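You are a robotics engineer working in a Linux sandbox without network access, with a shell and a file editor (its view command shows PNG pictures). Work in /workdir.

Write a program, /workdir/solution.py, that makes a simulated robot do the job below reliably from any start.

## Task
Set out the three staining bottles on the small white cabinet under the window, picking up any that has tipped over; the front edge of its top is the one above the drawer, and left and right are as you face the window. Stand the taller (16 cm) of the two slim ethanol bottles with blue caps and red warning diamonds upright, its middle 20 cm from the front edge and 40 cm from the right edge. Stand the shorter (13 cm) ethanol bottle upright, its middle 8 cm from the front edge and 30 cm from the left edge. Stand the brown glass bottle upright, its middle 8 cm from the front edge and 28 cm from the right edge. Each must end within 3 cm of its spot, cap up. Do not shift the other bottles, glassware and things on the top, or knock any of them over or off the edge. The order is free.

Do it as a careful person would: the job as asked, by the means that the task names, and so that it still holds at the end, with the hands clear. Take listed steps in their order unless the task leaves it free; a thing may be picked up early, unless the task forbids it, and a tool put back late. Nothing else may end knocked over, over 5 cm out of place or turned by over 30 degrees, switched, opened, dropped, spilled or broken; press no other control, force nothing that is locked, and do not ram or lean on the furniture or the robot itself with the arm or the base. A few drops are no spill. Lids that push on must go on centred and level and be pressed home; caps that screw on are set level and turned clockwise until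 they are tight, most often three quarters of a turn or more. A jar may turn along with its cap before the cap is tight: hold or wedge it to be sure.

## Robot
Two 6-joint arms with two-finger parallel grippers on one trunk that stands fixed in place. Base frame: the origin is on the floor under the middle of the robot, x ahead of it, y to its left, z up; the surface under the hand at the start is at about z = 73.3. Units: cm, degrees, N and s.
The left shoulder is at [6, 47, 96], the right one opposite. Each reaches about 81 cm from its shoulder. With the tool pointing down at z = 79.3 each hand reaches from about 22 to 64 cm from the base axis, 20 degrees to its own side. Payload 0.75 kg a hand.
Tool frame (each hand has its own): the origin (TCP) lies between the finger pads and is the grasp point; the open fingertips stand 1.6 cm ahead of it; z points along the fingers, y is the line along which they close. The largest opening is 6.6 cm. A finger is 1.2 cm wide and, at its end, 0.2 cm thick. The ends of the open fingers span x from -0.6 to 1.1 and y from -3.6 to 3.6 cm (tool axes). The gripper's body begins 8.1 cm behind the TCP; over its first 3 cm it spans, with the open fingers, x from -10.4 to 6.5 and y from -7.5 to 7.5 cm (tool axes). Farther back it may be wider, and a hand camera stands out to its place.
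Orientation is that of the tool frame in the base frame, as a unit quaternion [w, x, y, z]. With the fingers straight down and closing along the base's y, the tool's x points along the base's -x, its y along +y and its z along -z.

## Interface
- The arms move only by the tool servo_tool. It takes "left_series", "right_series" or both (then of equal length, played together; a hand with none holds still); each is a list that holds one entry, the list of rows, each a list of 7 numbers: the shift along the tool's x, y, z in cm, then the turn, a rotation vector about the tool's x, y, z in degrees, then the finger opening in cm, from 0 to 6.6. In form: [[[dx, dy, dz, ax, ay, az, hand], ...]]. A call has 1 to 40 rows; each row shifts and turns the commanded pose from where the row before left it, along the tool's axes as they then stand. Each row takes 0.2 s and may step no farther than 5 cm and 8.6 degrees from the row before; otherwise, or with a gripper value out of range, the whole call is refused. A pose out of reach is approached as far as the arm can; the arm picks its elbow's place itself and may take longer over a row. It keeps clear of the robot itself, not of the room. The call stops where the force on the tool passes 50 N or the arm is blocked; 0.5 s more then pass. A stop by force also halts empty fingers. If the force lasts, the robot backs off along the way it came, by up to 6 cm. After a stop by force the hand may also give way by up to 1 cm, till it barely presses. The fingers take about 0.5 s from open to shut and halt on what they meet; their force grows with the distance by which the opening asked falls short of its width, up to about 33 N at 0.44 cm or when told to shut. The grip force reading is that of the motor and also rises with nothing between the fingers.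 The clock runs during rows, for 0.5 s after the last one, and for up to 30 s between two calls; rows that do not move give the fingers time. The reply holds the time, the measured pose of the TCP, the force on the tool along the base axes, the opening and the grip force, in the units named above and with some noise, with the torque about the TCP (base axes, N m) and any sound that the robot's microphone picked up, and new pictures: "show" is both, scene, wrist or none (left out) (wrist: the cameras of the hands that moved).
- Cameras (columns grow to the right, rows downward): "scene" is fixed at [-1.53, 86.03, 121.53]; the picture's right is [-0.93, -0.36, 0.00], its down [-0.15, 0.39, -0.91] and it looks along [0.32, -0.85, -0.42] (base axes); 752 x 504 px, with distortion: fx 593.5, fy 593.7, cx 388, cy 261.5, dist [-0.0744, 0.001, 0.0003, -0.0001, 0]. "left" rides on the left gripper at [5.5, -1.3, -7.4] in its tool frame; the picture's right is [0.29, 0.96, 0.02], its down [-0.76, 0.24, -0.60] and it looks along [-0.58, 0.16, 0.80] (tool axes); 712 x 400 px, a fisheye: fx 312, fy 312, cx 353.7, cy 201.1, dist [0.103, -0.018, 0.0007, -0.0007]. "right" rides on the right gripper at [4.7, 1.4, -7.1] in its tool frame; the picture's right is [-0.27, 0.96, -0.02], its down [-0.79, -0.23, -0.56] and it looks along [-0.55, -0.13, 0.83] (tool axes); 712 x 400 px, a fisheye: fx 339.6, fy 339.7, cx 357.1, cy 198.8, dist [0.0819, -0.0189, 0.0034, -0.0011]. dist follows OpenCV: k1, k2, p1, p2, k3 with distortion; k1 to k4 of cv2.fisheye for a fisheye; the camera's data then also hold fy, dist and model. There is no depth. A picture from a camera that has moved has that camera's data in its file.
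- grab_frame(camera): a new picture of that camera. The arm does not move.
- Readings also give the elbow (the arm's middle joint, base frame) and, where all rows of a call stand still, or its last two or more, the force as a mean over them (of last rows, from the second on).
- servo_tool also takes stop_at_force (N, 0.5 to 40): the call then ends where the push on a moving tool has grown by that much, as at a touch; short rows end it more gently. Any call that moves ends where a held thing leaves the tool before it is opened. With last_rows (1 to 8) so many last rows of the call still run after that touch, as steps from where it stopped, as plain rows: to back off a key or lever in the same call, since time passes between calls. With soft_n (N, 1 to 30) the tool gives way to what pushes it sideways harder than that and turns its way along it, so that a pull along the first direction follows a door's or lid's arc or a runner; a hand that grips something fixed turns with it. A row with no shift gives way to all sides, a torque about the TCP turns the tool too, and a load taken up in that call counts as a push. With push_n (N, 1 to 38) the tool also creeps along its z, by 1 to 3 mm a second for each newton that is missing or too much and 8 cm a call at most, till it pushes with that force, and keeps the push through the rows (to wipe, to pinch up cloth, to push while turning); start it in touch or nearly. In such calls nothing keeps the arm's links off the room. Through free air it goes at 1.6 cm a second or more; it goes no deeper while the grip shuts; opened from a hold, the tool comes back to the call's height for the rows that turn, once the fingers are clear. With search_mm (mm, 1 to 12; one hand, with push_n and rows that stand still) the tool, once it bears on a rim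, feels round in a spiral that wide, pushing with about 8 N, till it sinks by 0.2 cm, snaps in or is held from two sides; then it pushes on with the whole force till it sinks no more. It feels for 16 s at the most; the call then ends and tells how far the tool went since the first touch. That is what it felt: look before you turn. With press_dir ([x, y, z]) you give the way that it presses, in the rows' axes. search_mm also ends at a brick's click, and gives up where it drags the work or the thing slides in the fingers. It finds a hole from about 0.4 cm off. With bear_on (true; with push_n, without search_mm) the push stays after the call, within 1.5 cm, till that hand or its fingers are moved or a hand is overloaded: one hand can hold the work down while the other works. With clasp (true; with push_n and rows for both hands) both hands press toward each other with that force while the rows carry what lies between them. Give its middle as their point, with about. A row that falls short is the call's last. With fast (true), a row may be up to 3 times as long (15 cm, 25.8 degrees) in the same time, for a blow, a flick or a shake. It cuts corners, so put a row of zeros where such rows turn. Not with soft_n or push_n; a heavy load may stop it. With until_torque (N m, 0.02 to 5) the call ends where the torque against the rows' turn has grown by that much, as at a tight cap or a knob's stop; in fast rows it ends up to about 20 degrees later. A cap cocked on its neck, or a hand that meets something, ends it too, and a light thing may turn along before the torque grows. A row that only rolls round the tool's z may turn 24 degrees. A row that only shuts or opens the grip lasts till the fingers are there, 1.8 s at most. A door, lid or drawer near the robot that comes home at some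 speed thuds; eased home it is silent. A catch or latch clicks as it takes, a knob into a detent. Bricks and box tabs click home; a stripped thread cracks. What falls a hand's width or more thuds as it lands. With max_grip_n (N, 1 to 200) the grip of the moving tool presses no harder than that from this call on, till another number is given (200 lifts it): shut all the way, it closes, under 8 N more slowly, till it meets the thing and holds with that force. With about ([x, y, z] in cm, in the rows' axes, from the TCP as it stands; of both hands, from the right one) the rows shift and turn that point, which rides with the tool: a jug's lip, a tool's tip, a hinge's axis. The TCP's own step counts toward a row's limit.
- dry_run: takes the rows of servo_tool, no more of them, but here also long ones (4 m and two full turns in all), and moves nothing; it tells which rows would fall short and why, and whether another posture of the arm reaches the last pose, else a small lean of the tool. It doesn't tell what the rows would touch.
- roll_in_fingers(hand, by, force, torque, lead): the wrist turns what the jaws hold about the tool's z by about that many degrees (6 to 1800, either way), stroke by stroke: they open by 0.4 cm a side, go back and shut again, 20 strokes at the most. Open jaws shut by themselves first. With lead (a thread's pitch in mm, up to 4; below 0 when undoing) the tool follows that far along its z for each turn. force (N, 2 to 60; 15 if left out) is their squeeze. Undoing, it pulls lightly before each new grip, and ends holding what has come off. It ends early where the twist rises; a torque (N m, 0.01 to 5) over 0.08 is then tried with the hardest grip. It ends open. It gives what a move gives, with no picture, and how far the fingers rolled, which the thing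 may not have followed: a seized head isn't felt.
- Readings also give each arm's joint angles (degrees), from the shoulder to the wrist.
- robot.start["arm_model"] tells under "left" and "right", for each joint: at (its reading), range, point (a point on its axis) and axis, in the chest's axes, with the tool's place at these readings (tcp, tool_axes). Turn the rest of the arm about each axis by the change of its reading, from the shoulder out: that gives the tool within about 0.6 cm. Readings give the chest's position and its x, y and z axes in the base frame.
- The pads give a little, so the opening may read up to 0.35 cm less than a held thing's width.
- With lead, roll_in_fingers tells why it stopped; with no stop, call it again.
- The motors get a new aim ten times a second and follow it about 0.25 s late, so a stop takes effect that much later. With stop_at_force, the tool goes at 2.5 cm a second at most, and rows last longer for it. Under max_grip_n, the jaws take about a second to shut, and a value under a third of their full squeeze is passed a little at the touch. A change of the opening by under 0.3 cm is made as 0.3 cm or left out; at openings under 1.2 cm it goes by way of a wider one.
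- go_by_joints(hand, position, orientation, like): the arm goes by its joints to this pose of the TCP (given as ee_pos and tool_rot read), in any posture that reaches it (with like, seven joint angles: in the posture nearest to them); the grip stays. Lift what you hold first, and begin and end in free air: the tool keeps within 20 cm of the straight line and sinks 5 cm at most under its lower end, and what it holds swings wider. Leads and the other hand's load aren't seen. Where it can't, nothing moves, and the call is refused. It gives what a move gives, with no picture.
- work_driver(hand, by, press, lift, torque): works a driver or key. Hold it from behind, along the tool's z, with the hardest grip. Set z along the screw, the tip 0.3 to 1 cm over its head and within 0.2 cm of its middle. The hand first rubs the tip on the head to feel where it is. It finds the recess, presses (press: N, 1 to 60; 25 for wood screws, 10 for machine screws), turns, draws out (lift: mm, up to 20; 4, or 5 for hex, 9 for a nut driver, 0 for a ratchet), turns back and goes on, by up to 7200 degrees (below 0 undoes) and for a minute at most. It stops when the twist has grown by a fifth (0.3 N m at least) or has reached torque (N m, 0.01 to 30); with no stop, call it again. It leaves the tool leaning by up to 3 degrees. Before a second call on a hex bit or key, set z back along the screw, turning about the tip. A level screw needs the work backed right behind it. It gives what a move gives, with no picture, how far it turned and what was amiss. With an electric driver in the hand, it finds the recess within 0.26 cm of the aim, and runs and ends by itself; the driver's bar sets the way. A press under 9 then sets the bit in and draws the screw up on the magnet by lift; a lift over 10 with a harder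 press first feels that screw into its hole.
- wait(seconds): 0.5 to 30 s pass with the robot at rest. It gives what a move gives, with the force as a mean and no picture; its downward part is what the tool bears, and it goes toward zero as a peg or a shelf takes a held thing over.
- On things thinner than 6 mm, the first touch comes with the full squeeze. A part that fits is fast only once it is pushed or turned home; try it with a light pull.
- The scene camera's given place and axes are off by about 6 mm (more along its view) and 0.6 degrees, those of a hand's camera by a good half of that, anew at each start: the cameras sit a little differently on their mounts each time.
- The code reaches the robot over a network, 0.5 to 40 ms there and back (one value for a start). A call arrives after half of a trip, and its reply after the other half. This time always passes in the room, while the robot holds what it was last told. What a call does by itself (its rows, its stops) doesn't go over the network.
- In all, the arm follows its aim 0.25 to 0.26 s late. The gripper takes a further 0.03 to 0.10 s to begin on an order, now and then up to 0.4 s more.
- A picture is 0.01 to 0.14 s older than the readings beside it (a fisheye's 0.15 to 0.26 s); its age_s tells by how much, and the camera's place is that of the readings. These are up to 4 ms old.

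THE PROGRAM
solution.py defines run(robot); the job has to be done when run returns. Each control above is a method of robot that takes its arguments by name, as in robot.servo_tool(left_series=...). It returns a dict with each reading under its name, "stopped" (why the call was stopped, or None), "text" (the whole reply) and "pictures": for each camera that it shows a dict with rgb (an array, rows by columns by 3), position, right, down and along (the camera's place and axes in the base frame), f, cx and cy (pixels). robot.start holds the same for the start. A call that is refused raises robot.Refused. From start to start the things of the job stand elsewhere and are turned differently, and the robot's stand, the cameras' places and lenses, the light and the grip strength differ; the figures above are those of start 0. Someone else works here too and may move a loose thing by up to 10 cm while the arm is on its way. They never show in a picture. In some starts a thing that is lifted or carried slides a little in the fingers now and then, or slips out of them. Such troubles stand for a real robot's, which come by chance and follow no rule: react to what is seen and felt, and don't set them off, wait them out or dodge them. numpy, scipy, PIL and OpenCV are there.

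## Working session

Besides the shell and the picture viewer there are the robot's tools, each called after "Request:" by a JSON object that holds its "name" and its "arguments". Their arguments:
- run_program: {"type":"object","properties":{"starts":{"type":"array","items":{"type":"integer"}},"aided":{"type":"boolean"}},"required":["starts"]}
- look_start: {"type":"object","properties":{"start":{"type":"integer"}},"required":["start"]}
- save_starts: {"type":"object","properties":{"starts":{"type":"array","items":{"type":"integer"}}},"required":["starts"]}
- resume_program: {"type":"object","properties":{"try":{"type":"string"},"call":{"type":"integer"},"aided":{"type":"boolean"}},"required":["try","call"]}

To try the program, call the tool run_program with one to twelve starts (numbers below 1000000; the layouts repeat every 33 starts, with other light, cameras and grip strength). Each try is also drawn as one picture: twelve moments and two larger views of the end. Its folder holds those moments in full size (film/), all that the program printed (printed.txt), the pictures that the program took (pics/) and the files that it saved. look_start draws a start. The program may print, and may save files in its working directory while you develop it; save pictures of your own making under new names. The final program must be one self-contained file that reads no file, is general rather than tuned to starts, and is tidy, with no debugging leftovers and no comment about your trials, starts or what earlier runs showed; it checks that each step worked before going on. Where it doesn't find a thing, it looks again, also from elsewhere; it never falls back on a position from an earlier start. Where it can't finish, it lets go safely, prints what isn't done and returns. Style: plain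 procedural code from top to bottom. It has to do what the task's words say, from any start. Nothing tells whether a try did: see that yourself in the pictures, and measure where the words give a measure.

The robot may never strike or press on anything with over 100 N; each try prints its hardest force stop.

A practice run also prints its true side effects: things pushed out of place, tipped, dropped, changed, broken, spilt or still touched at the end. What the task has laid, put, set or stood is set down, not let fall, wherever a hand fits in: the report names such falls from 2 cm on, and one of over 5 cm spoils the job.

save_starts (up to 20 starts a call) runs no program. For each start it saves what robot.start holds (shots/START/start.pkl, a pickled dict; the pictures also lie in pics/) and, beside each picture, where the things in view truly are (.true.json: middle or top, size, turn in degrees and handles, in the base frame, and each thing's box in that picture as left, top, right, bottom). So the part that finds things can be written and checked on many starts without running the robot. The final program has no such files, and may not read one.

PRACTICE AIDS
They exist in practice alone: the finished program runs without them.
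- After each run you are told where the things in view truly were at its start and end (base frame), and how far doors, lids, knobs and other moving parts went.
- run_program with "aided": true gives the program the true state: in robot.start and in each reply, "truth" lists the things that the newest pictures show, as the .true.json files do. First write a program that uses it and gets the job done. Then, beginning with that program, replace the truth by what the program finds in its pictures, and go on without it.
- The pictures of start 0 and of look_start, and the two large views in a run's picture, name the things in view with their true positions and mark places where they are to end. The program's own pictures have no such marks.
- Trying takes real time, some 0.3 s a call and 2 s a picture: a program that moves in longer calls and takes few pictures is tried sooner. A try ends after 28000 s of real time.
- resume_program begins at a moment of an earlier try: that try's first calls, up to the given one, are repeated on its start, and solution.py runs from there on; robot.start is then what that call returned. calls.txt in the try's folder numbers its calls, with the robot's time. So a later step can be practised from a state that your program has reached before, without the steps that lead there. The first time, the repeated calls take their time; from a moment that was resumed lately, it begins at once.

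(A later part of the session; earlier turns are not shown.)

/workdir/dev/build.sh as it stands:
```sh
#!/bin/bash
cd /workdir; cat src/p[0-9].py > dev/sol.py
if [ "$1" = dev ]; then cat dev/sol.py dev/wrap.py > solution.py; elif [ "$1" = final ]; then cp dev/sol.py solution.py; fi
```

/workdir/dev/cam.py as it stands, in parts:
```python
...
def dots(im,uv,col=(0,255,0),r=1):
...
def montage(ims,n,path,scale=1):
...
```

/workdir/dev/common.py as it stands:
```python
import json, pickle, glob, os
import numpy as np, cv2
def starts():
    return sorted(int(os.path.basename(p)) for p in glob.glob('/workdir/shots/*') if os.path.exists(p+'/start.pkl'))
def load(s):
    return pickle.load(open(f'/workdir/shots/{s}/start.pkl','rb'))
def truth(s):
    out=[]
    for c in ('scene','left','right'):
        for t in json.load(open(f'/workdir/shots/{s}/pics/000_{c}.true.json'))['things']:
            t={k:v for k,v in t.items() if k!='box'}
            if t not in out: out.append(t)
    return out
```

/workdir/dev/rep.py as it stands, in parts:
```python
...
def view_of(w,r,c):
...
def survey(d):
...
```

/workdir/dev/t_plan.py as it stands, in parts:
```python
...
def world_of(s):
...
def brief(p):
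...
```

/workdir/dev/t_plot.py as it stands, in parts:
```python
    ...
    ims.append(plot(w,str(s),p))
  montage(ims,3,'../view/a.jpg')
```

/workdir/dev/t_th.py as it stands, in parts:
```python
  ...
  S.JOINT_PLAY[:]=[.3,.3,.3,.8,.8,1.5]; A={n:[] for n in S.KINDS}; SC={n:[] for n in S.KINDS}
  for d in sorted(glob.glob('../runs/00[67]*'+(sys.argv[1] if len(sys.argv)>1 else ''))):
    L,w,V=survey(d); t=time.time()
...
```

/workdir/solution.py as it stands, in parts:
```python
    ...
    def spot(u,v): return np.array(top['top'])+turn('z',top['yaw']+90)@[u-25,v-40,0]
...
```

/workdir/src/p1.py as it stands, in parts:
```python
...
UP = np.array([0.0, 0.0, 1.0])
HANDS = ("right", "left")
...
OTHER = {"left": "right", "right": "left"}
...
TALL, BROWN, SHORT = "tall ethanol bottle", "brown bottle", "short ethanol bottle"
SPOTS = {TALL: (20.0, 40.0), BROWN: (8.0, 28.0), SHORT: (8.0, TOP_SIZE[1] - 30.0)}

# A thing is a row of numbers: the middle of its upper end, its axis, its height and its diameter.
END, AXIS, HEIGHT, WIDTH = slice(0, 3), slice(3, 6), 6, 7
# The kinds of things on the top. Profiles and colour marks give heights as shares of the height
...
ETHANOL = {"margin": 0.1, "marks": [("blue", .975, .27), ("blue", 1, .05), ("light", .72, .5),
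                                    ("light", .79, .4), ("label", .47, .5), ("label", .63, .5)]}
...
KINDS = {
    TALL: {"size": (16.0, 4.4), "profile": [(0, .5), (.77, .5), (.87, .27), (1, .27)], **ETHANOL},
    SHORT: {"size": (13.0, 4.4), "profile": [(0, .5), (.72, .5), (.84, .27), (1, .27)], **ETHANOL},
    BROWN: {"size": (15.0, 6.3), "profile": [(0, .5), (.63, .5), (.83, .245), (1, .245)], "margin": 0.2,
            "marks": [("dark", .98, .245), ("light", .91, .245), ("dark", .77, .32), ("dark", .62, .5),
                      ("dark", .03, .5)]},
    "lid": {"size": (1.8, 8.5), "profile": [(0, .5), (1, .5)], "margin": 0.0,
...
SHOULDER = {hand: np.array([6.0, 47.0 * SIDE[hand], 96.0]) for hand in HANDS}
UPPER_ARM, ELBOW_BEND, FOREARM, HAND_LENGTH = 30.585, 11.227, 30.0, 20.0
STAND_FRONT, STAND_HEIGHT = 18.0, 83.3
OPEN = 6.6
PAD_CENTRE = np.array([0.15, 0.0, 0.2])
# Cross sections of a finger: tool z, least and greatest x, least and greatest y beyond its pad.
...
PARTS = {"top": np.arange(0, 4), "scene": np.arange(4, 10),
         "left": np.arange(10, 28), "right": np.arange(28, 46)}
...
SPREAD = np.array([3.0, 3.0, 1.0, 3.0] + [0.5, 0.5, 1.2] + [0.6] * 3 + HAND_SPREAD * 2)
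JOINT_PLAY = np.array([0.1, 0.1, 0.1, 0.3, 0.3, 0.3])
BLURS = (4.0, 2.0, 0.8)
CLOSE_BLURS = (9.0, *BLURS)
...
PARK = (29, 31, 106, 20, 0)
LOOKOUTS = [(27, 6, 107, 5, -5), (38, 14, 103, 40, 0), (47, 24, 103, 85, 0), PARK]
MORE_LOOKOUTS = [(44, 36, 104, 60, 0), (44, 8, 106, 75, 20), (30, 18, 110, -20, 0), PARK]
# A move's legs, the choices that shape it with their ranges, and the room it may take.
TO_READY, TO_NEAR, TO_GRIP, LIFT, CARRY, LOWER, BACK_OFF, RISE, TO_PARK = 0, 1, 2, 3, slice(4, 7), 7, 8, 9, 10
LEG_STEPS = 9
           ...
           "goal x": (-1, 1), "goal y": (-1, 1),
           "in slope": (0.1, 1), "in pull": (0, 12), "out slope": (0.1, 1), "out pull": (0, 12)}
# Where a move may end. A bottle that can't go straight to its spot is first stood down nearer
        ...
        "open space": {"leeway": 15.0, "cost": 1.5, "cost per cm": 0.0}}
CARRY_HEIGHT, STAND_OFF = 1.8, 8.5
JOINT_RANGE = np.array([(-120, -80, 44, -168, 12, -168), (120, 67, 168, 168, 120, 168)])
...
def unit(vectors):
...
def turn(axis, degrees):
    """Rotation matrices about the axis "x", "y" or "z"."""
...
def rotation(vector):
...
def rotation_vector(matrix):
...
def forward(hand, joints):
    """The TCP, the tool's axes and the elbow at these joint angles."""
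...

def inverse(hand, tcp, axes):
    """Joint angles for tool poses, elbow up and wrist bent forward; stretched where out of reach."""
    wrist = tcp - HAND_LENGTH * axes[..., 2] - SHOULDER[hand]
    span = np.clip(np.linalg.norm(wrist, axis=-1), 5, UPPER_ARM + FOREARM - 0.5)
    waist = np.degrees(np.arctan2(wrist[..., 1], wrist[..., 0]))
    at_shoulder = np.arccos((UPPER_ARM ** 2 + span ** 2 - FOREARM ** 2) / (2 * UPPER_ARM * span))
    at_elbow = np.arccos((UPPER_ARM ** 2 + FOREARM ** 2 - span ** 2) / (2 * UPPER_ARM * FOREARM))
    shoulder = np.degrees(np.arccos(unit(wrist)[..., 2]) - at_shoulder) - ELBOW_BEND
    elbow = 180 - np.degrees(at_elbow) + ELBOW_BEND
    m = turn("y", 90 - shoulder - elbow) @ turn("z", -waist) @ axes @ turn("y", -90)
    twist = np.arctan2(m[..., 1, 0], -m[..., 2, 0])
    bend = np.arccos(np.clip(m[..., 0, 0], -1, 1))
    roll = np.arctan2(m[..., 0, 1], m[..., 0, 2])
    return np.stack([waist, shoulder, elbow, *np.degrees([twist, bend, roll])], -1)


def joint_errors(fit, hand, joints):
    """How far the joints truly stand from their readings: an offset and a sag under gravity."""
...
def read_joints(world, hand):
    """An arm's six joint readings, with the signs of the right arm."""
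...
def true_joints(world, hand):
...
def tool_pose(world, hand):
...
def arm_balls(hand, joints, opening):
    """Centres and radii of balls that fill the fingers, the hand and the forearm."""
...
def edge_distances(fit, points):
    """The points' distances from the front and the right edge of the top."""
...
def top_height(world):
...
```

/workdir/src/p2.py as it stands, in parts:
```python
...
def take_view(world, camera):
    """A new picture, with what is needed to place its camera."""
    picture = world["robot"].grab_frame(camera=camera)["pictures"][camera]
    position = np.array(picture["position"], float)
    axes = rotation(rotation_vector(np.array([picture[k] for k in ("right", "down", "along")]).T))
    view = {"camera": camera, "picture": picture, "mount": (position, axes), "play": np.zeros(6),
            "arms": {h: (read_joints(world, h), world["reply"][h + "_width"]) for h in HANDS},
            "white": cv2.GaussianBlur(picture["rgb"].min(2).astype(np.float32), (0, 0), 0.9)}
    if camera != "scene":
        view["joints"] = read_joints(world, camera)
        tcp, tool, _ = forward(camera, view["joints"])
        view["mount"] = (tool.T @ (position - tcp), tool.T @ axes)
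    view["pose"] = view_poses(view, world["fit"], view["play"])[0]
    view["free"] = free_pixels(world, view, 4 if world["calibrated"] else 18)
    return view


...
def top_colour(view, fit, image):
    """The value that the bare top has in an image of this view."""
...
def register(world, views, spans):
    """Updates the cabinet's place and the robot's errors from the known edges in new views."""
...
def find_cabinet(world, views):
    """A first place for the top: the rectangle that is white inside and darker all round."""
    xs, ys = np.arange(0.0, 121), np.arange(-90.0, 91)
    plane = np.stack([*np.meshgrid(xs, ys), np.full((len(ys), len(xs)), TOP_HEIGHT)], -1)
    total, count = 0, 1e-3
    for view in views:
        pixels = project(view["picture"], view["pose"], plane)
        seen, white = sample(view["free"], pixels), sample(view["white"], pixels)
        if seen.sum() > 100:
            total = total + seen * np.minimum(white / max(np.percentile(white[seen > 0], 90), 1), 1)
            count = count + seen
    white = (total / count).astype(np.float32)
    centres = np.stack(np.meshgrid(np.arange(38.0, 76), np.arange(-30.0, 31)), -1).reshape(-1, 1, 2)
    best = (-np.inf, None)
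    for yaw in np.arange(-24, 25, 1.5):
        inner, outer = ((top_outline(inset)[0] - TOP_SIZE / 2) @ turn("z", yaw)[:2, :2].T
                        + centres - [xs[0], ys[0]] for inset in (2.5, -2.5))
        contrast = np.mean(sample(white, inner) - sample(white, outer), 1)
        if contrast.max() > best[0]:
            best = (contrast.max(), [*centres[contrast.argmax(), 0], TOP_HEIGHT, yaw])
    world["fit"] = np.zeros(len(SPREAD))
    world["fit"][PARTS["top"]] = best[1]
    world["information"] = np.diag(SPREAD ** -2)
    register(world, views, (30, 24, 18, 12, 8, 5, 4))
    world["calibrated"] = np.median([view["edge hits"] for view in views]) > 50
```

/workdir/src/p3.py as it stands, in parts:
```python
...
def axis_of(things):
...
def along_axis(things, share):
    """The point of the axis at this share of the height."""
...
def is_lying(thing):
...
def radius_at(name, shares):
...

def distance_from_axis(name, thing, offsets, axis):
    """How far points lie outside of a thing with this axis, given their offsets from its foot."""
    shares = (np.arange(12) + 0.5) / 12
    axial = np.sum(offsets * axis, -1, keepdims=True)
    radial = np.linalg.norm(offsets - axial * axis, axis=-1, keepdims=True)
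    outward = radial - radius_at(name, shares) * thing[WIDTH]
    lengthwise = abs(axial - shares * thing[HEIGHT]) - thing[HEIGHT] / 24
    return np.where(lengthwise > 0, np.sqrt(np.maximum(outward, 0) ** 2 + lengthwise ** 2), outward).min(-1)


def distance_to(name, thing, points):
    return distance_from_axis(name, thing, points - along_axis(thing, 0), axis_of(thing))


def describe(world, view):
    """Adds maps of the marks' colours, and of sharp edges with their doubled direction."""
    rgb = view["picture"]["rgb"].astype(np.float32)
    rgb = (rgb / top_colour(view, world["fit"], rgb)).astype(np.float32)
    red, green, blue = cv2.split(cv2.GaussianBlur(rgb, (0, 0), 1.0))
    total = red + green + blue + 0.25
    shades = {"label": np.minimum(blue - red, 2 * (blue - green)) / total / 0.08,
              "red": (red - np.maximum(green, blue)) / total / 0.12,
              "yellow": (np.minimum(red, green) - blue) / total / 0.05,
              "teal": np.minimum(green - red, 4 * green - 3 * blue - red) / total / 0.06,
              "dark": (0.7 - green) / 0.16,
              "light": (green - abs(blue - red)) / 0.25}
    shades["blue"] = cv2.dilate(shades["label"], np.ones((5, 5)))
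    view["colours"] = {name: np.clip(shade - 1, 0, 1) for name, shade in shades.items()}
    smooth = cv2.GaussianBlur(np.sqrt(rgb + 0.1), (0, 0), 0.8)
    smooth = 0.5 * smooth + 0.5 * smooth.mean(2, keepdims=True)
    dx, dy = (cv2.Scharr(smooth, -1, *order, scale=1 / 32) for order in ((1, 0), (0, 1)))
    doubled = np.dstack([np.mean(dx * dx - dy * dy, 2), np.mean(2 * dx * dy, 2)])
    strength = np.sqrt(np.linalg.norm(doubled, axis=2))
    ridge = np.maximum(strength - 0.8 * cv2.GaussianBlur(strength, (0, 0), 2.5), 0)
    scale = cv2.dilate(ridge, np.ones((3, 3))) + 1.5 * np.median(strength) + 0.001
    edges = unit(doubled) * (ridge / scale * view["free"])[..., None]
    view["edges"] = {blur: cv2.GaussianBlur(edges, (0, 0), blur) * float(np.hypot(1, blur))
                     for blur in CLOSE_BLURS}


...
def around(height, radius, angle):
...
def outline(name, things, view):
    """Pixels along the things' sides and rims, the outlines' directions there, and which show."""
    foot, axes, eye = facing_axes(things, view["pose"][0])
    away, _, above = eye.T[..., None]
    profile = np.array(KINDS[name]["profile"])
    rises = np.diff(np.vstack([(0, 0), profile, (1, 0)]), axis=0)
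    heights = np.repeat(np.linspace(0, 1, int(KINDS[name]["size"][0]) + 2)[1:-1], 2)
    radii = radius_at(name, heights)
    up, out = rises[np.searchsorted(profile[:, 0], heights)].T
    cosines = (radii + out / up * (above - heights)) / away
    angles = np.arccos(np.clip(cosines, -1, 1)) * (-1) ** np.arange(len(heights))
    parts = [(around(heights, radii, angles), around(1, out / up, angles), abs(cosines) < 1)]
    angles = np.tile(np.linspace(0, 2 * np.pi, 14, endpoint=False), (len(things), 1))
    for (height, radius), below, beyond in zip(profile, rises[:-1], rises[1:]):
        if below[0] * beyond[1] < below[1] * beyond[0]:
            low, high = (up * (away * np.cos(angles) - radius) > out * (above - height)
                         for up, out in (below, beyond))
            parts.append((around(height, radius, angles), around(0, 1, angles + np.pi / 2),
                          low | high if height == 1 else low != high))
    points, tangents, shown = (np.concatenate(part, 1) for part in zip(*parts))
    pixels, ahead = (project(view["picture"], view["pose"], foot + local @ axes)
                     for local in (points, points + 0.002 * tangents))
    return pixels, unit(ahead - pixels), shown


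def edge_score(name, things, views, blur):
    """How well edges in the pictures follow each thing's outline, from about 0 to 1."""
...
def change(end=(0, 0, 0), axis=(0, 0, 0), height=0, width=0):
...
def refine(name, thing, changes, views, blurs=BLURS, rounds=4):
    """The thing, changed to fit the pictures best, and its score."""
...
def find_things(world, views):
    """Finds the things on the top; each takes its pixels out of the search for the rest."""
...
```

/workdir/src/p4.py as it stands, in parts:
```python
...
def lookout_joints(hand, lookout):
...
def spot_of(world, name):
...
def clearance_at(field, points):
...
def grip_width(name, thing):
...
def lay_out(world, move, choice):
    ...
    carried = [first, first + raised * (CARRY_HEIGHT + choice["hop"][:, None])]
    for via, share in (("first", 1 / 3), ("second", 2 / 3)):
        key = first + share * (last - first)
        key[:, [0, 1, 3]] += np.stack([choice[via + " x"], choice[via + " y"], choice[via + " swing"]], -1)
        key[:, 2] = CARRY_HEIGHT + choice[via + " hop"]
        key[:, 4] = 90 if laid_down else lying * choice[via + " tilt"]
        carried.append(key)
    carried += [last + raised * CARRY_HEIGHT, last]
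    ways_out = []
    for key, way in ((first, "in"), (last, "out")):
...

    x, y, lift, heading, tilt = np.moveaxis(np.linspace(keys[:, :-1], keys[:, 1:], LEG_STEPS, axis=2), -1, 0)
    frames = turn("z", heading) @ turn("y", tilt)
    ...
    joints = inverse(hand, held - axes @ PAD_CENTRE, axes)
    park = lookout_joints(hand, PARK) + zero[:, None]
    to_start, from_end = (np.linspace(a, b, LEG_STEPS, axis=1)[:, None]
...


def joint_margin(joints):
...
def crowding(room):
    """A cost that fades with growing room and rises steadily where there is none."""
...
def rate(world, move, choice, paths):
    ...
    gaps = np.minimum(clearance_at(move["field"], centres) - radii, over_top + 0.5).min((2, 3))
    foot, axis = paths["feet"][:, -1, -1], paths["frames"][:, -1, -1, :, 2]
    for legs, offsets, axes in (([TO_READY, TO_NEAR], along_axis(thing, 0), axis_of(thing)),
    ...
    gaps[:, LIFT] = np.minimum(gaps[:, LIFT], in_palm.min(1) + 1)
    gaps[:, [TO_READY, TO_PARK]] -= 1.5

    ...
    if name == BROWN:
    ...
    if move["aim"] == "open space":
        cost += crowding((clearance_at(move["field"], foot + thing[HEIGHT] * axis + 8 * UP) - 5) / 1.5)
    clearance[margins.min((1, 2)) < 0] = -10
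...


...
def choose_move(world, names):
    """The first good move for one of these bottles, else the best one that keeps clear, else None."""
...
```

View /workdir/view/a.jpg

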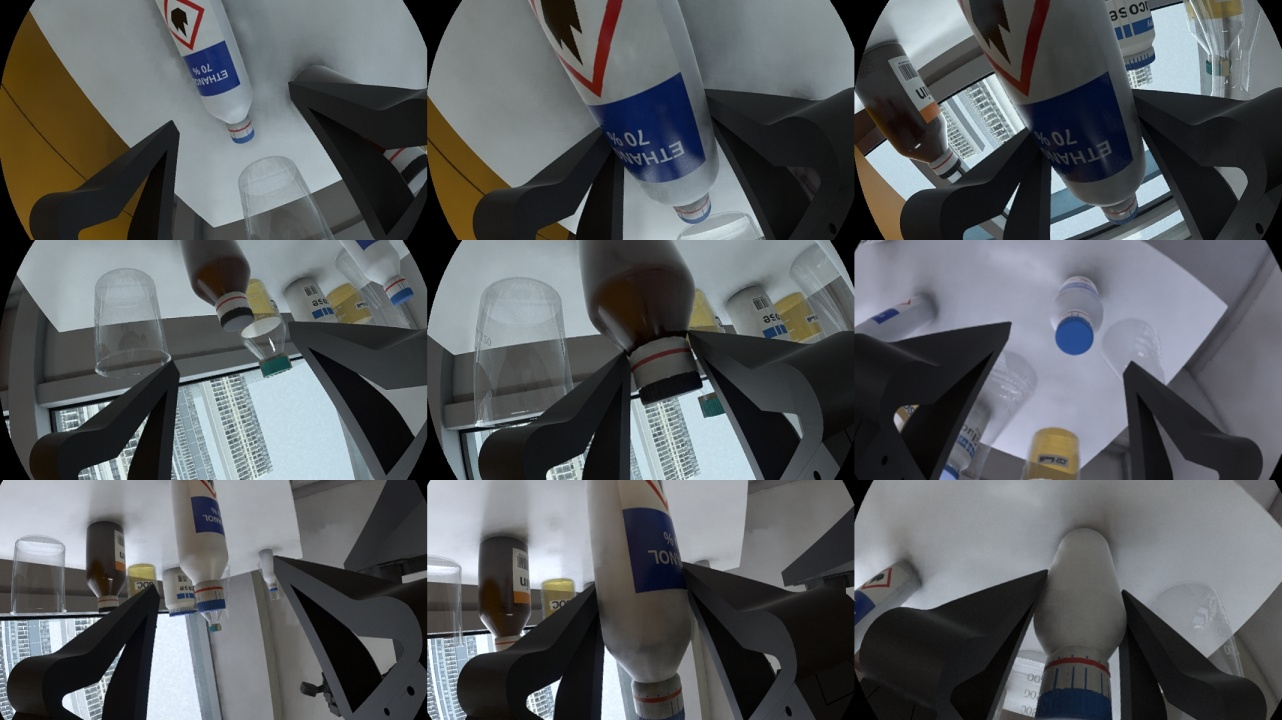

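```bash
cd /workdir && python3 - <<'E'
s=open('src/p3.py').read()
s=s.replace('''    heights = np.repeat(np.linspace(0, 1, int(KINDS[name]["size"][0]) + 2)[1:-1], 2)''','''    heights = np.repeat(np.linspace(0, 1, view["detail"] * int(KINDS[name]["size"][0]) + 2)[1:-1], 2)''')
s=s.replace('''2 * np.pi, 14, endpoint=False), (len(things), 1))
''','''2 * np.pi, 7 + 7 * view["detail"], endpoint=False), (len(things), 1))
    for height in KINDS[name].get("rings", []):
        radius = radius_at(name, height)
        parts.append((around(height, radius, angles), around(0, 1, angles + np.pi / 2),
                      away * np.cos(angles) > radius + 0.15 * abs(above - height)))
''')
open('src/p3.py','w').write(s)
s=open('src/p2.py').read()
s=s.replace('"play": np.zeros(6),\n','"play": np.zeros(6), "detail": 1,\n')
open('src/p2.py','w').write(s)
s=open('src/p1.py').read()
s=s.replace('(.87, .27), (1, .27)], **ETHANOL}','(.87, .27), (1, .27)],\n           "rings": [.95], **ETHANOL}').replace('(.84, .27), (1, .27)], **ETHANOL}','(.84, .27), (1, .27)],\n            "rings": [.938], **ETHANOL}').replace('"margin": 0.2,\n','"margin": 0.2,\n            "rings": [.835, .95],\n')
open('src/p1.py','w').write(s)
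E
cat > dev/t_close.py <<'E'
from t_plan import *
import os
S.JOINT_PLAY[:]=[.3,.3,.3,.8,.8,1.5]
ims=[]
for d in sys.argv[1:]:
    L,w,V=survey('../runs/'+d)
    for v in V: S.describe(w,v)
    S.find_things(w,V)
    for n in S.SPOTS:
        t=w['things'][n]
        for tag,sd in (('pre',.6),('shut',.4)):
            R=[r for r in L[1:] if r['tag']==n.split()[0]+' '+tag]
            if not R: continue
            r=R[-1]; h=r['cmd'][0]; v=view_of(w,r,h); v['detail']=3; S.describe(w,v)
            ch=[S.change(end=e*sd) for e in np.eye(3)]+[S.change(axis=np.cross(e,S.axis_of(t))*.03) for e in np.eye(3)]
            t1,sc=S.refine(n,t,np.array(ch),[v],S.CLOSE_BLURS); p,A=S.tool_pose(w,h); a=S.axis_of(t1); o=t1[:3]-p; o=o-a*(o@a)
            print(d,n[:5],tag,'move',t1[:3]-t[:3],'turn %.1f'%np.degrees(np.arccos(a@S.axis_of(t))),'in tool',o@A,'edge %.2f'%S.edge_score(n,t1[None],[v],2.)[0]); t=t1
            if tag=='shut':
                im=np.clip(v['picture']['rgb'][:,:,::-1]*1.5,0,255).astype('u1').copy(); px,_,sh=S.outline(n,t[None],v); dots(im,px[sh]); ims.append(im[:,130:560])
montage(ims,3,'../view/a.jpg',1)
E
cd dev && ./build.sh && python3 t_close.py 007_start3 007_start4
```

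```text
007_start3 tall  pre move [0.01 0.56 0.25] turn 1.4 in tool [-0.25 -0.4   8.39] edge 0.51
007_start3 tall  shut move [-0.02  0.1   0.2 ] turn 1.2 in tool [ 0.    0.03 -0.07] edge 0.45
007_start3 brown pre move [0.24 0.74 0.26] turn 2.0 in tool [-4.15  1.18  4.07] edge 0.64
007_start3 brown shut move [ 0.24 -0.8   0.33] turn 1.1 in tool [-0.02  0.12  0.03] edge 0.57
007_start3 short pre move [ 0.   -0.15 -0.25] turn 0.9 in tool [-0.14  0.06 -0.01] edge 0.57
007_start3 short shut move [ 0.05  0.04 -0.16] turn 1.1 in tool [-0.22 -0.02 -0.01] edge 0.57
007_start4 tall  pre move [ 0.18  0.72 -0.92] turn 3.1 in tool [-4.39 -1.06  4.36] edge 0.53
007_start4 tall  shut move [-0.52  0.02  0.53] turn 0.7 in tool [-0.04 -0.09  0.05] edge 0.58
007_start4 brown pre move [-0.18  0.62  0.27] turn 1.6 in tool [-3.87 -0.72  3.62] edge 0.59
007_start4 brown shut move [-0.45  0.5   0.1 ] turn 0.3 in tool [ 0.17  0.03 -0.16] edge 0.46
007_start4 short pre move [-0.13 -0.12 -0.23] turn 0.3 in tool [ 0.01  0.31 -0.01] edge 0.55
007_start4 short shut move [-0.13  0.19 -0.11] turn 1.3 in tool [-0.25  0.1  -0.01] edge 0.50
```

View /workdir/view/a.jpg

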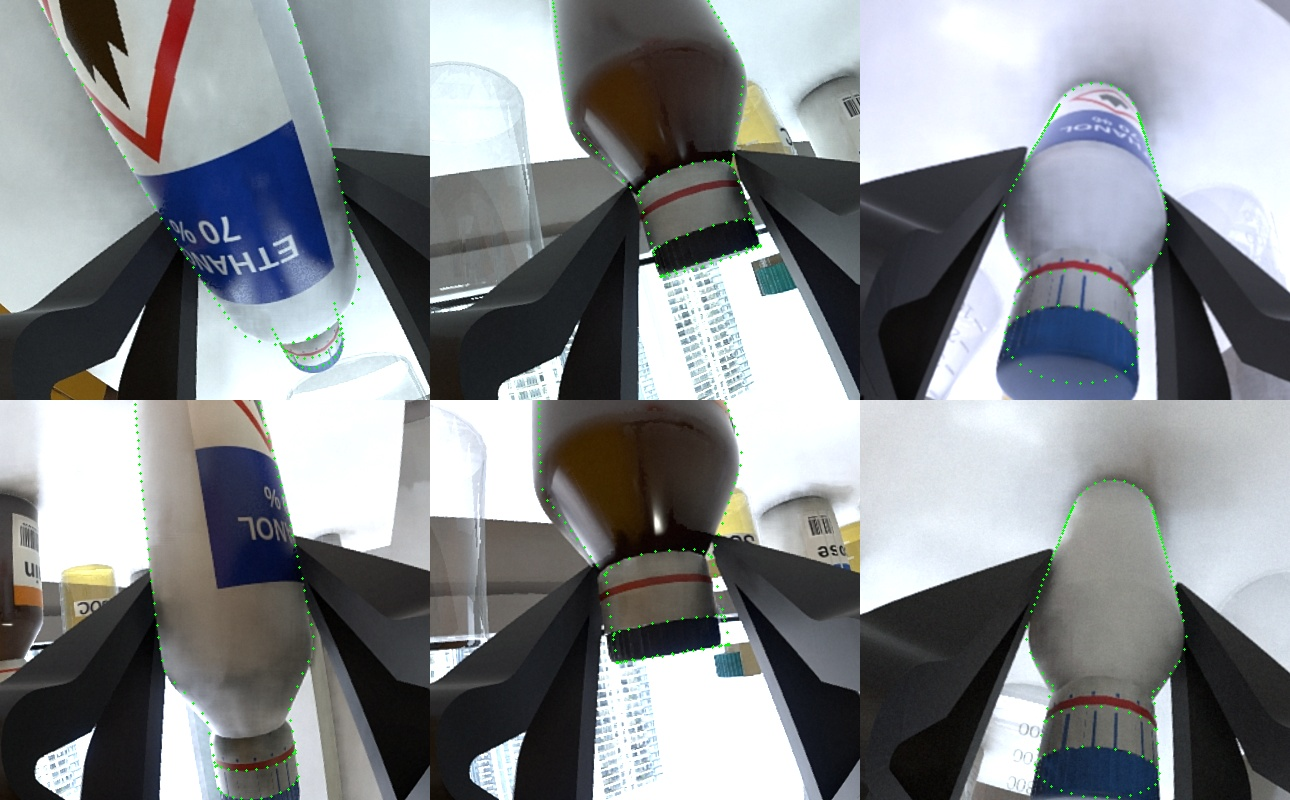

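```bash
cd /workdir && df -h . | tail -1 && du -sh runs && cat > src/p5.py <<'E'
# ------------------------------------------------------------------------------------ motion

def send(world, hand, commands):
    """Commands an arm through these joint angles, a row each; True if nothing stopped it."""
    tcp, axes, _ = forward(hand, np.vstack([world["command"][hand], commands]))
    into_tool = np.swapaxes(axes[:-1], 1, 2)
    rows = np.column_stack([(into_tool @ np.diff(tcp, axis=0)[..., None])[..., 0],
                            rotation_vector(into_tool @ axes[1:]),
                            np.full(len(commands), world["opening"][hand])])
    for first in range(0, len(rows), 40):
        world["reply"] = world["robot"].servo_tool(**{hand + "_series": [rows[first:first + 40].tolist()]})
        if world["reply"]["stopped"]:
            world["command"][hand] = read_joints(world, hand)
            return False
    world["command"][hand] = commands[-1]
    return True


def set_opening(world, hand, opening):
    world["opening"][hand] = float(np.clip(opening, 0, OPEN))
    return send(world, hand, [world["command"][hand]] * 2)


def friction_band(hand, joints, load):
    """How far the command must lie below and above each joint to move it, with a load in N."""
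    tcp, axes, _ = forward(hand, joints)
    reach = np.linalg.norm((tcp - 10 * axes[..., 2] - SHOULDER[hand])[:, :2], axis=1)
    low, high = np.tile(FRICTION[:, None], (1, len(joints), 1))
    low[:, 1] = -0.06 * np.maximum(reach - 25, 0) - 0.004 * load * reach
    high[:, 1] -= 0.002 * load * reach
    return low, high


def follow(world, hand, path, pace, load=0.0):
    """Moves an arm through true joint angles at about pace cm a row, ahead of its friction."""
    path = np.vstack([read_joints(world, hand), path - joint_errors(world["fit"], hand, path)])
    path = np.vstack([*np.linspace(path[:-1], path[1:], 30, False, axis=1), path[-1:]])
    low, high = friction_band(hand, path, load)
    lead = world["command"][hand] - path[0]
    low, high = low + np.minimum(lead - low[0], 0), high + np.maximum(lead - high[0], 0)
    commands = path + lead
    for i in range(1, len(path)):
        lead = np.clip(lead + 8 * (path[i] - path[i - 1]), low[i], high[i])
        commands[i] = path[i] + lead
    tcp, axes, _ = forward(hand, commands)
    steps = [np.linalg.norm(np.diff(tcp, axis=0), axis=1), abs(np.diff(commands, axis=0)).max(1) / 3,
             np.linalg.norm(rotation_vector(np.swapaxes(axes[:-1], 1, 2) @ axes[1:]), axis=1) / 2]
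    progress = np.r_[0, np.cumsum(np.max(steps, 0))]
    shares = np.linspace(0, 1, int(progress[-1] / pace) + 3)[1:]
    eased = progress[-1] * (shares + np.sin(shares * np.pi / 2) ** 2) / 2
    return send(world, hand, np.stack([np.interp(eased, progress, joint) for joint in commands.T], 1))


def settle(world, hand, joints, load=0.0):
    """Corrects the arm until its TCP has come to where these joint angles put it."""
    for _ in range(4):
        if np.linalg.norm(tool_pose(world, hand)[0] - forward(hand, joints)[0]) < 0.2:
            break
        if not follow(world, hand, joints, SLOW, load):
            return False
    return True


def shifted(hand, joints, shift):
    tcp, axes, _ = forward(hand, joints)
    return inverse(hand, tcp + shift, axes)


def withdraw(world, hand):
    """Opens the fingers gently, rises straight up until clear of everything, and parks the hand."""
    if world["opening"][hand] < OPEN:
        set_opening(world, hand, world["reply"][hand + "_width"] + 0.7)
        set_opening(world, hand, OPEN)
    tcp, axes = tool_pose(world, hand)
    rise = np.arange(1, max(top_height(world) + CLEAR_HEIGHT - tcp[2], 9))
    path = inverse(hand, tcp + rise[:, None] * UP, axes, slack=2)
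    path = np.clip(np.unwrap(path, period=360, axis=0), -174, 174)
    follow(world, hand, path[:6], SLOW)
    follow(world, hand, np.vstack([path[6:], lookout_joints(hand, PARK)]), FAST)


# ----------------------------------------------------------------------------------- the job

def look_from(world, lookouts):
    """Pictures from each hand at these lookouts, and from the scene camera with both hands parked."""
    views = []
    for hand in HANDS:
        for lookout in lookouts:
            follow(world, hand, lookout_joints(hand, lookout), FAST)
            views.append(take_view(world, hand))
    return views + [take_view(world, "scene")]


def survey(world):
    """Finds the cabinet and the things on it, looking from more places if something is missing."""
    views = []
    for lookouts in (LOOKOUTS, MORE_LOOKOUTS):
        new = look_from(world, lookouts)
        views += new
        if world["calibrated"]:
            register(world, new, (10, 6, 4))
        else:
            find_cabinet(world, views)
        if world["calibrated"]:
            for view in views:
                describe(world, view)
            find_things(world, views)
            if len(world["things"]) == len(KINDS):
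                break
    world["last views"] = {view["camera"]: view for view in views}


def things_stayed(world, hand):
    """Whether the two cameras that stood still since the survey show all things where they were."""
    before, now = [], []
    for camera in ("scene", OTHER[hand]):
        old, new = world["last views"][camera], take_view(world, camera)
        describe(world, new)
        before.append(dict(old, free=old["free"] * cv2.erode(new["free"], np.ones((15, 15)))))
        now.append(dict(before[-1], edges=new["edges"]))
    return all(edge_score(name, thing[None], now, BLURS[1]) > 0.4 * edge_score(name, thing[None], before, BLURS[1]) - 0.03
               for name, thing in world["things"].items())


def look_closely(world, hand, name, thing, shift, lean):
    """The bottle's pose as its hand's camera shows it, given how far it may be off; None if not seen."""
    view = dict(take_view(world, hand), detail=3)
    describe(world, view)
    tcp, axes = tool_pose(world, hand)
    axis = axis_of(thing)
    beyond = (thing[END] - tcp) @ axis
    leans = np.array([np.cross(axes[:, 1], axis), axes[:, 1]]) * np.radians(lean)[:, None]
    changes = [change(end=step) for step in shift * np.eye(3)] + [change(beyond * step, step) for step in leans]
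    found = refine(name, thing, np.array(changes), [view], CLOSE_BLURS)[0]
    return found if edge_score(name, found[None], [view], BLURS[1]) > 0.25 else None


def take_hold(world, move):
    """Comes up to a bottle, centres the fingers on it by eye and grips it.

    Returns how far the bottle stood from the plan, or None if it has moved away or isn't held."""
    name, hand, thing, legs = move["name"], move["hand"], move["thing"], move["legs"]
    share = move["held at"] / thing[HEIGHT]
    if not (follow(world, hand, legs[TO_READY], FAST) and things_stayed(world, hand)
            and follow(world, hand, legs[TO_NEAR, 1:], 2 * SLOW)):
        return None
    for path, allowed in ((legs[TO_GRIP, 1:], 2.0), (legs[TO_GRIP, -1:], 1.2)):
        expected = along_axis(thing, share)
        thing = look_closely(world, hand, name, thing, allowed / 3, (1.5, 2.0))
        if thing is None or np.linalg.norm(along_axis(thing, share) - expected) > allowed:
            return None
        shift = along_axis(thing, share) - along_axis(move["thing"], share)
        path = shifted(hand, path, shift)
        if not (follow(world, hand, path, SLOW) and settle(world, hand, path[-1])):
            return None
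    width = grip_width(name, thing)
    set_opening(world, hand, width + 0.5)
    set_opening(world, hand, 0)
    return shift if -0.9 < world["reply"][hand + "_width"] - width < 0.3 else None


def is_holding(world, hand):
    return world["opening"][hand] == 0 and world["reply"][hand + "_width"] > 1.5


def carry(world, move, shift):
    """Lifts the bottle a little and brings it over its goal; if the arm is stopped, back over its start."""
    hand, legs, load = move["hand"], move["legs"], WEIGHT[move["name"]]
    lift = shifted(hand, legs[LIFT, 1:], shift)
    path = legs[CARRY, 1:].reshape(-1, 6)
    path = shifted(hand, path, np.linspace(shift, 0, len(path)))
    if not (follow(world, hand, lift, SLOW / 2, load) and settle(world, hand, lift[-1], load)):
        return False
    if is_holding(world, hand) and not follow(world, hand, path, 1.5 * SLOW, load):
        if is_holding(world, hand):
            reached = np.linalg.norm(path - true_joints(world, hand), axis=1).argmin()
            follow(world, hand, np.vstack([path[reached::-1], lift[-1]]), SLOW, load)
        return False
    return is_holding(world, hand)


def straighten(world, move):
    """Sees how the bottle sits in the fingers now, and brings it upright just over its goal."""
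    name, hand, thing = move["name"], move["hand"], move["thing"]
    tcp, axes = tool_pose(world, hand)
    axis = axes @ forward(hand, move["legs"][LOWER, 0])[1].T @ UP
    end = tcp + axes @ PAD_CENTRE + axis * (thing[HEIGHT] - move["held at"])
    expected = change(end, axis, thing[HEIGHT], thing[WIDTH])
    for held in (look_closely(world, hand, name, expected, 0.5, (8.0, 2.5)), expected):
        if held is not None:
            upright = rotation(np.degrees(np.cross(axis_of(held), UP)))
            goal = move["feet"][-1, -1] + 1.0 * UP + upright @ (tcp - along_axis(held, 0))
            joints = inverse(hand, goal, upright @ axes)
            if joint_margin(joints).min() > -2 and abs(joints - true_joints(world, hand)).max() < 60:
                return settle(world, hand, joints, WEIGHT[name])
    return False


def set_down(world, hand, load):
    """Lowers the hand in small steps until what it holds bears on something."""
    heights = [tool_pose(world, hand)[0][2]]
    while is_holding(world, hand) and len(heights) < 16 and (len(heights) < 4 or heights[-3] - heights[-1] > 0.22):
        follow(world, hand, shifted(hand, true_joints(world, hand), -0.4 * UP), SLOW / 2, load)
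        heights.append(tool_pose(world, hand)[0][2])


def move_bottle(world, move):
    shift = take_hold(world, move)
    if shift is not None:
        if carry(world, move, shift) and move["aim"] != "open space":
            straighten(world, move)
        set_down(world, move["hand"], WEIGHT[move["name"]])
    withdraw(world, move["hand"])


def is_in_place(world, name):
    thing = world["things"].get(name)
    return (thing is not None and not is_lying(thing)
            and np.linalg.norm(along_axis(thing, 0) - spot_of(world, name)) < NEAR_ENOUGH)


def run(robot):
    world = {"robot": robot, "reply": robot.start, "fit": np.zeros(len(SPREAD)), "calibrated": False,
             "things": {}, "opening": dict.fromkeys(HANDS, OPEN), "random": np.random.default_rng(0)}
    world["command"] = {hand: read_joints(world, hand) for hand in HANDS}
    follow(world, "left", lookout_joints("left", PARK), FAST)
    survey(world)
    idle_rounds = 0
    for _ in range(MOST_ROUNDS):
        to_do = [name for name in SPOTS if not is_in_place(world, name)]
        if not to_do or idle_rounds == 2:
            break
        move = choose_move(world, [name for name in to_do if name in world["things"]])
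        idle_rounds = 0 if move else idle_rounds + 1
        if move:
            move_bottle(world, move)
        survey(world)
    for name in SPOTS:
        if name not in world["things"]:
            print(f"Not done: the {name} was not found.")
        elif not is_in_place(world, name):
            print(f"Not done: the {name} does not stand on its spot.")
E
python3 - <<'E'
s=open('/workdir/src/p1.py').read()
s=s.replace('def inverse(hand, tcp, axes):','def inverse(hand, tcp, axes, slack=0.5):').replace('UPPER_ARM + FOREARM - 0.5)','UPPER_ARM + FOREARM - slack)')
s=s.replace('LOWER, BACK_OFF, RISE, TO_PARK = 0, 1, 2, 3, slice(4, 7), 7, 8, 9, 10','LOWER = 0, 1, 2, 3, slice(4, 7), 7').replace(', "out slope": (0.1, 1), "out pull": (0, 12)','').replace('"in slope"','"slope"').replace('"in pull"','"pull"')
s=s.replace('CARRY_HEIGHT, STAND_OFF = 1.8, 8.5','CARRY_HEIGHT, STAND_OFF, CLEAR_HEIGHT = 1.8, 8.5, 29.0\nSLOW, FAST = 1.0, 3.0')
s=s.replace('''
# A thing is a row''','''WEIGHT = {TALL: 1.5, BROWN: 4.5, SHORT: 1.3}
NEAR_ENOUGH = 2.0
MOST_ROUNDS = 14

# A thing is a row''')
s=s.replace('OPEN = 6.6\n','FRICTION = np.array([(-0.17, 0.0, -0.42, -0.25, -0.3, -0.2), (0.17, 0.6, 0.42, 0.25, 0.17, 0.2)])\nOPEN = 6.6\n')
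open('/workdir/src/p1.py','w').write(s)
s=open('/workdir/src/p4.py').read()
a=s.index('    ways_out = []'); b=s.index('    x, y, lift, heading')
s=s[:a]+'''    fingers = (turn("z", first[:, 3]) @ turn("y", first[:, 4]) @ grip)[..., 2]
    near, ready = first.copy(), first.copy()
    near[:, :3] += STAND_OFF * unit(UP * choice["slope"][:, None] - fingers)
    ready[:, :2] = near[:, :2] + unit(SHOULDER[hand][:2] - start) * choice["pull"][:, None]
    ready[:, 2] = near[:, 2] + 9
    keys = np.stack([ready, near, *carried, last + raised * 12], 1)

'''+s[b:]
a=s.index('    park = lookout'); b=s.index('            "feet":')
s=s[:a]+'''    to_ready = np.linspace(lookout_joints(hand, PARK), joints[:, :1, 0], LEG_STEPS, axis=2)
    return {"legs": np.concatenate([to_ready, joints], 1), "held at": held_at,
'''+s[b:]
a=s.index('    foot, axis = paths'); b=s.index('    in_palm')
s=s[:a]+'''    beside = distance_to(name, thing, centres[:, :TO_GRIP, ::2]) - radii
    gaps[:, :TO_GRIP] = np.minimum(gaps[:, :TO_GRIP], beside.min((2, 3)))
'''+s[b:]
s=s.replace('gaps[:, [TO_READY, TO_PARK]] -= 1.5','gaps[:, TO_READY] -= 1.5')
s=s.replace('''        cost += crowding((clearance_at(move["field"], foot + thing[HEIGHT] * axis + 8 * UP) - 5) / 1.5)''','''        cap = paths["feet"][:, -1, -1] + thing[HEIGHT] * paths["frames"][:, -1, -1, :, 2]
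        cost += crowding((clearance_at(move["field"], cap + 8 * UP) - 5) / 1.5)''')
open('/workdir/src/p4.py','w').write(s)
s=open('/workdir/src/p3.py').read()
a=s.index('def distance_from_axis'); b=s.index('def describe')
s=s[:a]+'''def distance_to(name, thing, points):
    """How far the points lie outside of a thing."""
    shares = (np.arange(12) + 0.5) / 12
    offsets = points - along_axis(thing, 0)
    axial = (offsets @ axis_of(thing))[..., None]
    radial = np.linalg.norm(offsets - axial * axis_of(thing), axis=-1, keepdims=True)
    outward = radial - radius_at(name, shares) * thing[WIDTH]
    lengthwise = abs(axial - shares * thing[HEIGHT]) - thing[HEIGHT] / 24
    return np.where(lengthwise > 0, np.sqrt(np.maximum(outward, 0) ** 2 + lengthwise ** 2), outward).min(-1)


'''+s[b:]
s=s.replace('''    rgb = (rgb / top_colour(view, world["fit"], rgb)).astype(np.float32)
''','''    rgb /= world["white"].setdefault(view["camera"], top_colour(view, world["fit"], rgb))
''')
open('/workdir/src/p3.py','w').write(s)
s=open('/workdir/src/p2.py').read()
s=s.replace('''    """A new picture, with what is needed to place its camera."""
''','''    """A new picture of the robot at rest, with what is needed to place its camera."""
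    world["reply"] = world["robot"].wait(seconds=0.5)
''')
s=s.replace('''for view in views]) > 50
''','''for view in views]) > 50
    world["information"][PARTS["top"], PARTS["top"]] += 1e6
    world["white"] = {}
''')
open('/workdir/src/p2.py','w').write(s)
E
cat > dev/wrap.py <<'E'


# ---- development logging
import pickle, time, traceback
np.set_printoptions(precision=2, suppress=True, linewidth=200)
_log = {"views": [], "calls": [], "moves": [], "surveys": [], "close": []}
_txt = []
_stack = []
def _say(world, *a): _txt.append("%6.1f " % world["reply"]["clock"] + " ".join(map(str, a)))
def _wrap(name, after):
    f = globals()[name]
    def g(world, *a, **k):
        _stack.append(name); _log["world"] = world
        try: r = f(world, *a, **k)
        finally: _stack.pop()
        after(world, r, *a, **k); return r
    globals()[name] = g
def _a_view(w, r, cam): _log["views"].append({"tag": _stack[-1], "cam": cam, "reply": {**w["reply"], "pictures": {cam: {k: v for k, v in r["picture"].items() if k != "rgb"}}}, "png": cv2.imencode(".png", r["picture"]["rgb"])[1], "fit": w["fit"].copy(), "survey": len(_log["surveys"])})
def _a_follow(w, r, hand, path, pace, load=0):
    q = np.reshape(path, (-1, 6))[-1]; p = tool_pose(w, hand)[0]; tag = "/".join(_stack[-2:])
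    _log["calls"].append({"tag": tag, "hand": hand, "aim": q, "true": true_joints(w, hand), "read": read_joints(w, hand), "cmd": w["command"][hand], "load": load, "reply": w["reply"]})
    if "look_from" not in tag or not r: _say(w, tag, hand[0], "z %.2f" % (p[2] - top_height(w)), "err", p - forward(hand, q)[0], "lead", (w["command"][hand] - read_joints(w, hand)).round(1), "w", w["reply"][hand + "_width"], w["reply"]["stopped"] or "")
def _a_open(w, r, hand, o): _say(w, "opening %.1f" % o, "w", w["reply"][hand + "_width"], "F", w["reply"][hand + "_finger_force"], "z %.2f" % (tool_pose(w, hand)[0][2] - top_height(w)), w["reply"]["stopped"] or "")
def _a_survey(w, r):
    _log["surveys"].append({"things": dict(w["things"]), "fit": w["fit"].copy()})
    _say(w, "SURVEY top", w["fit"][:4], "missing", set(KINDS) - set(w["things"]))
    for n in SPOTS:
        if n in w["things"]: t = w["things"][n]; _say(w, "   ", n, "uv", edge_distances(w["fit"], along_axis(t, .5)), "foot %.1f" % (along_axis(t, 0)[2] - top_height(w)), t[3:])
def _a_plan(w, r, *a): _say(w, "plan", *a, "cost %.1f clear %.1f" % (r["cost"], r["clearance"]), "pitch %d" % np.degrees(np.arccos(-forward(r["hand"], r["legs"][LOWER, -1])[1][2, 2])), "held %.1f" % r["held at"], "off %.1f" % r["offset"])
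def _a_move(w, r, m): _log["moves"].append({k: v for k, v in m.items() if k != "field"})
def _a_close(w, r, hand, name, t, *a):
    _log["close"].append({"view": len(_log["views"]) - 1, "name": name, "before": t, "after": r, "tag": _stack[-1], "args": a})
    _say(w, "CLOSE", _stack[-1], name, "none" if r is None else ("end", (r[:3] - t[:3]).round(2).tolist(), "axis", np.degrees(axis_of(r) - axis_of(t)).round(1).tolist()))
for _n, _f in (("take_view", _a_view), ("follow", _a_follow), ("set_opening", _a_open), ("survey", _a_survey), ("plan_move", _a_plan), ("move_bottle", _a_move), ("look_closely", _a_close)): _wrap(_n, _f)
for _n in ("things_stayed", "take_hold", "carry", "straighten"): _wrap(_n, lambda w, r, *a, _n=_n: _say(w, "->", _n, r))
for _n in ("look_from", "settle", "withdraw", "set_down"): _wrap(_n, lambda *a: None)
_run = run
def run(robot):
    t = time.time()
    try: _run(robot)
    except Exception: print(traceback.format_exc()[-600:])
    w = _log.pop("world"); _log["white"] = w.get("white")
    print("moves", [m["name"][0] + m["hand"][0] + ("" if m["aim"] == "spot" else m["aim"]) for m in _log["moves"]], "%.0fs" % (time.time() - t))
    open("trace.txt", "w").write("\n".join(_txt) + "\n"); pickle.dump(_log, open("log.pkl", "wb"))
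E
cd dev && ./build.sh dev && export OMP_NUM_THREADS=1 && cat > t_dip.py <<'E'
from t_plan import *
for s in (0,2,5,13):
  w=world_of(s)
  for n in S.SPOTS:
    p=S.choose_move(w,[n]); h=p['hand']; tcp,ax,_=S.forward(h,p['legs'][S.LOWER,-1]); q=S.inverse(h,np.r_[tcp[:2],w['fit'][2]+29],ax,2); c,r=S.arm_balls(h,np.linspace(q,S.lookout_joints(h,S.PARK),20),6.6)
    print(s,brief(p),'low %.1f'%((c[...,2]-r).min()-w['fit'][2]),'gap %.1f'%(S.clearance_at(p['field'],c)-r).min(),q.round())
for LL in (S.LOOKOUTS,S.MORE_LOOKOUTS):
    Q=np.array([S.lookout_joints('right',l) for l in [S.PARK]+LL]); print(Q.round()); c,r=S.arm_balls('right',np.linspace(Q[:-1],Q[1:],10),6.6); print((c[...,2]-r).min((0,2)))
E
python3 t_dip.py
```

```text
/dev/vda        252G  2.5G   79G   4% /
959M	runs
0 tall  r>spot c1.1 cl1.6 p86 sw8 hop0.0 q3 65 q5 37 low 22.7 gap 12.4 [  62.   36.   79. -114.   43.  124.]
0 brown r>spot c0.5 cl3.8 p89 sw-19 hop0.0 q3 78 q5 42 low 24.8 gap 14.0 [ 74.  27.  86. -72.  85. 112.]
0 short l>spot c0.3 cl3.1 p0 sw-12 hop0.0 q3 89 q5 49 low 27.3 gap 13.7 [-49.  15.  77.  -0.  88.  26.]
2 tall  r>spot c2.4 cl1.2 p84 sw27 hop0.0 q3 49 q5 34 low 19.4 gap 12.7 [  57.   39.   75. -127.   29.  -47.]
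2 brown r>spot c0.5 cl3.8 p96 sw45 hop0.0 q3 69 q5 36 low 24.0 gap 12.7 [  29.   27.   91.   84.   74. -117.]
2 short l>spot c0.3 cl2.9 p0 sw-4 hop0.0 q3 87 q5 50 low 27.4 gap 15.2 [-44.  17.  76.   0.  87.   5.]
5 tall  r>spot c1.2 cl1.2 p83 sw49 hop0.9 q3 73 q5 40 low 25.7 gap 13.0 [ 57.  35.  68. -69.  44.  84.]
5 brown r>spot c0.5 cl3.2 p87 sw-11 hop0.0 q3 77 q5 48 low 25.1 gap 9.4 [ 69.  25.  87. -71.  86. 112.]
5 short l>spot c0.2 cl3.2 p11 sw-18 hop0.0 q3 79 q5 46 low 27.3 gap 14.4 [-46.  23.  66.   1.  82.  -4.]
13 tall  r>spot c2.4 cl1.2 p94 sw27 hop0.1 q3 57 q5 45 low 21.6 gap 8.7 [  62.   41.   74. -140.   38.  144.]
13 brown r>spot c0.6 cl2.8 p88 sw-9 hop0.0 q3 67 q5 40 low 25.0 gap 8.7 [ 77.  26.  85. -75.  74. 107.]
13 short l>spot c0.4 cl2.6 p20 sw0 hop0.0 q3 105 q5 39 low 27.3 gap 14.1 [-54.   2.  95.  17.  82. -89.]
[[ 35. -15. 106.  -0.  89.  15.]
 [ 61.  24.  55.   4. 104.  57.]
 [ 46.  20.  68.  -0.  92.   6.]
 [ 29.  23.  64.   0.  93. -56.]
 [ 35. -15. 106.  -0.  89.  15.]]
[104.35 101.35 101.35 101.35]
[[ 35. -15. 106.  -0.  89.  15.]
 [ 16.   7.  85.   0.  88. -44.]
 [ 42.  27.  54.  11.  82. -33.]
 [ 50.   4.  78.  -0.  99.  70.]
 [ 35. -15. 106.  -0.  89.  15.]]
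[102.35 102.35 104.32 104.35]
```

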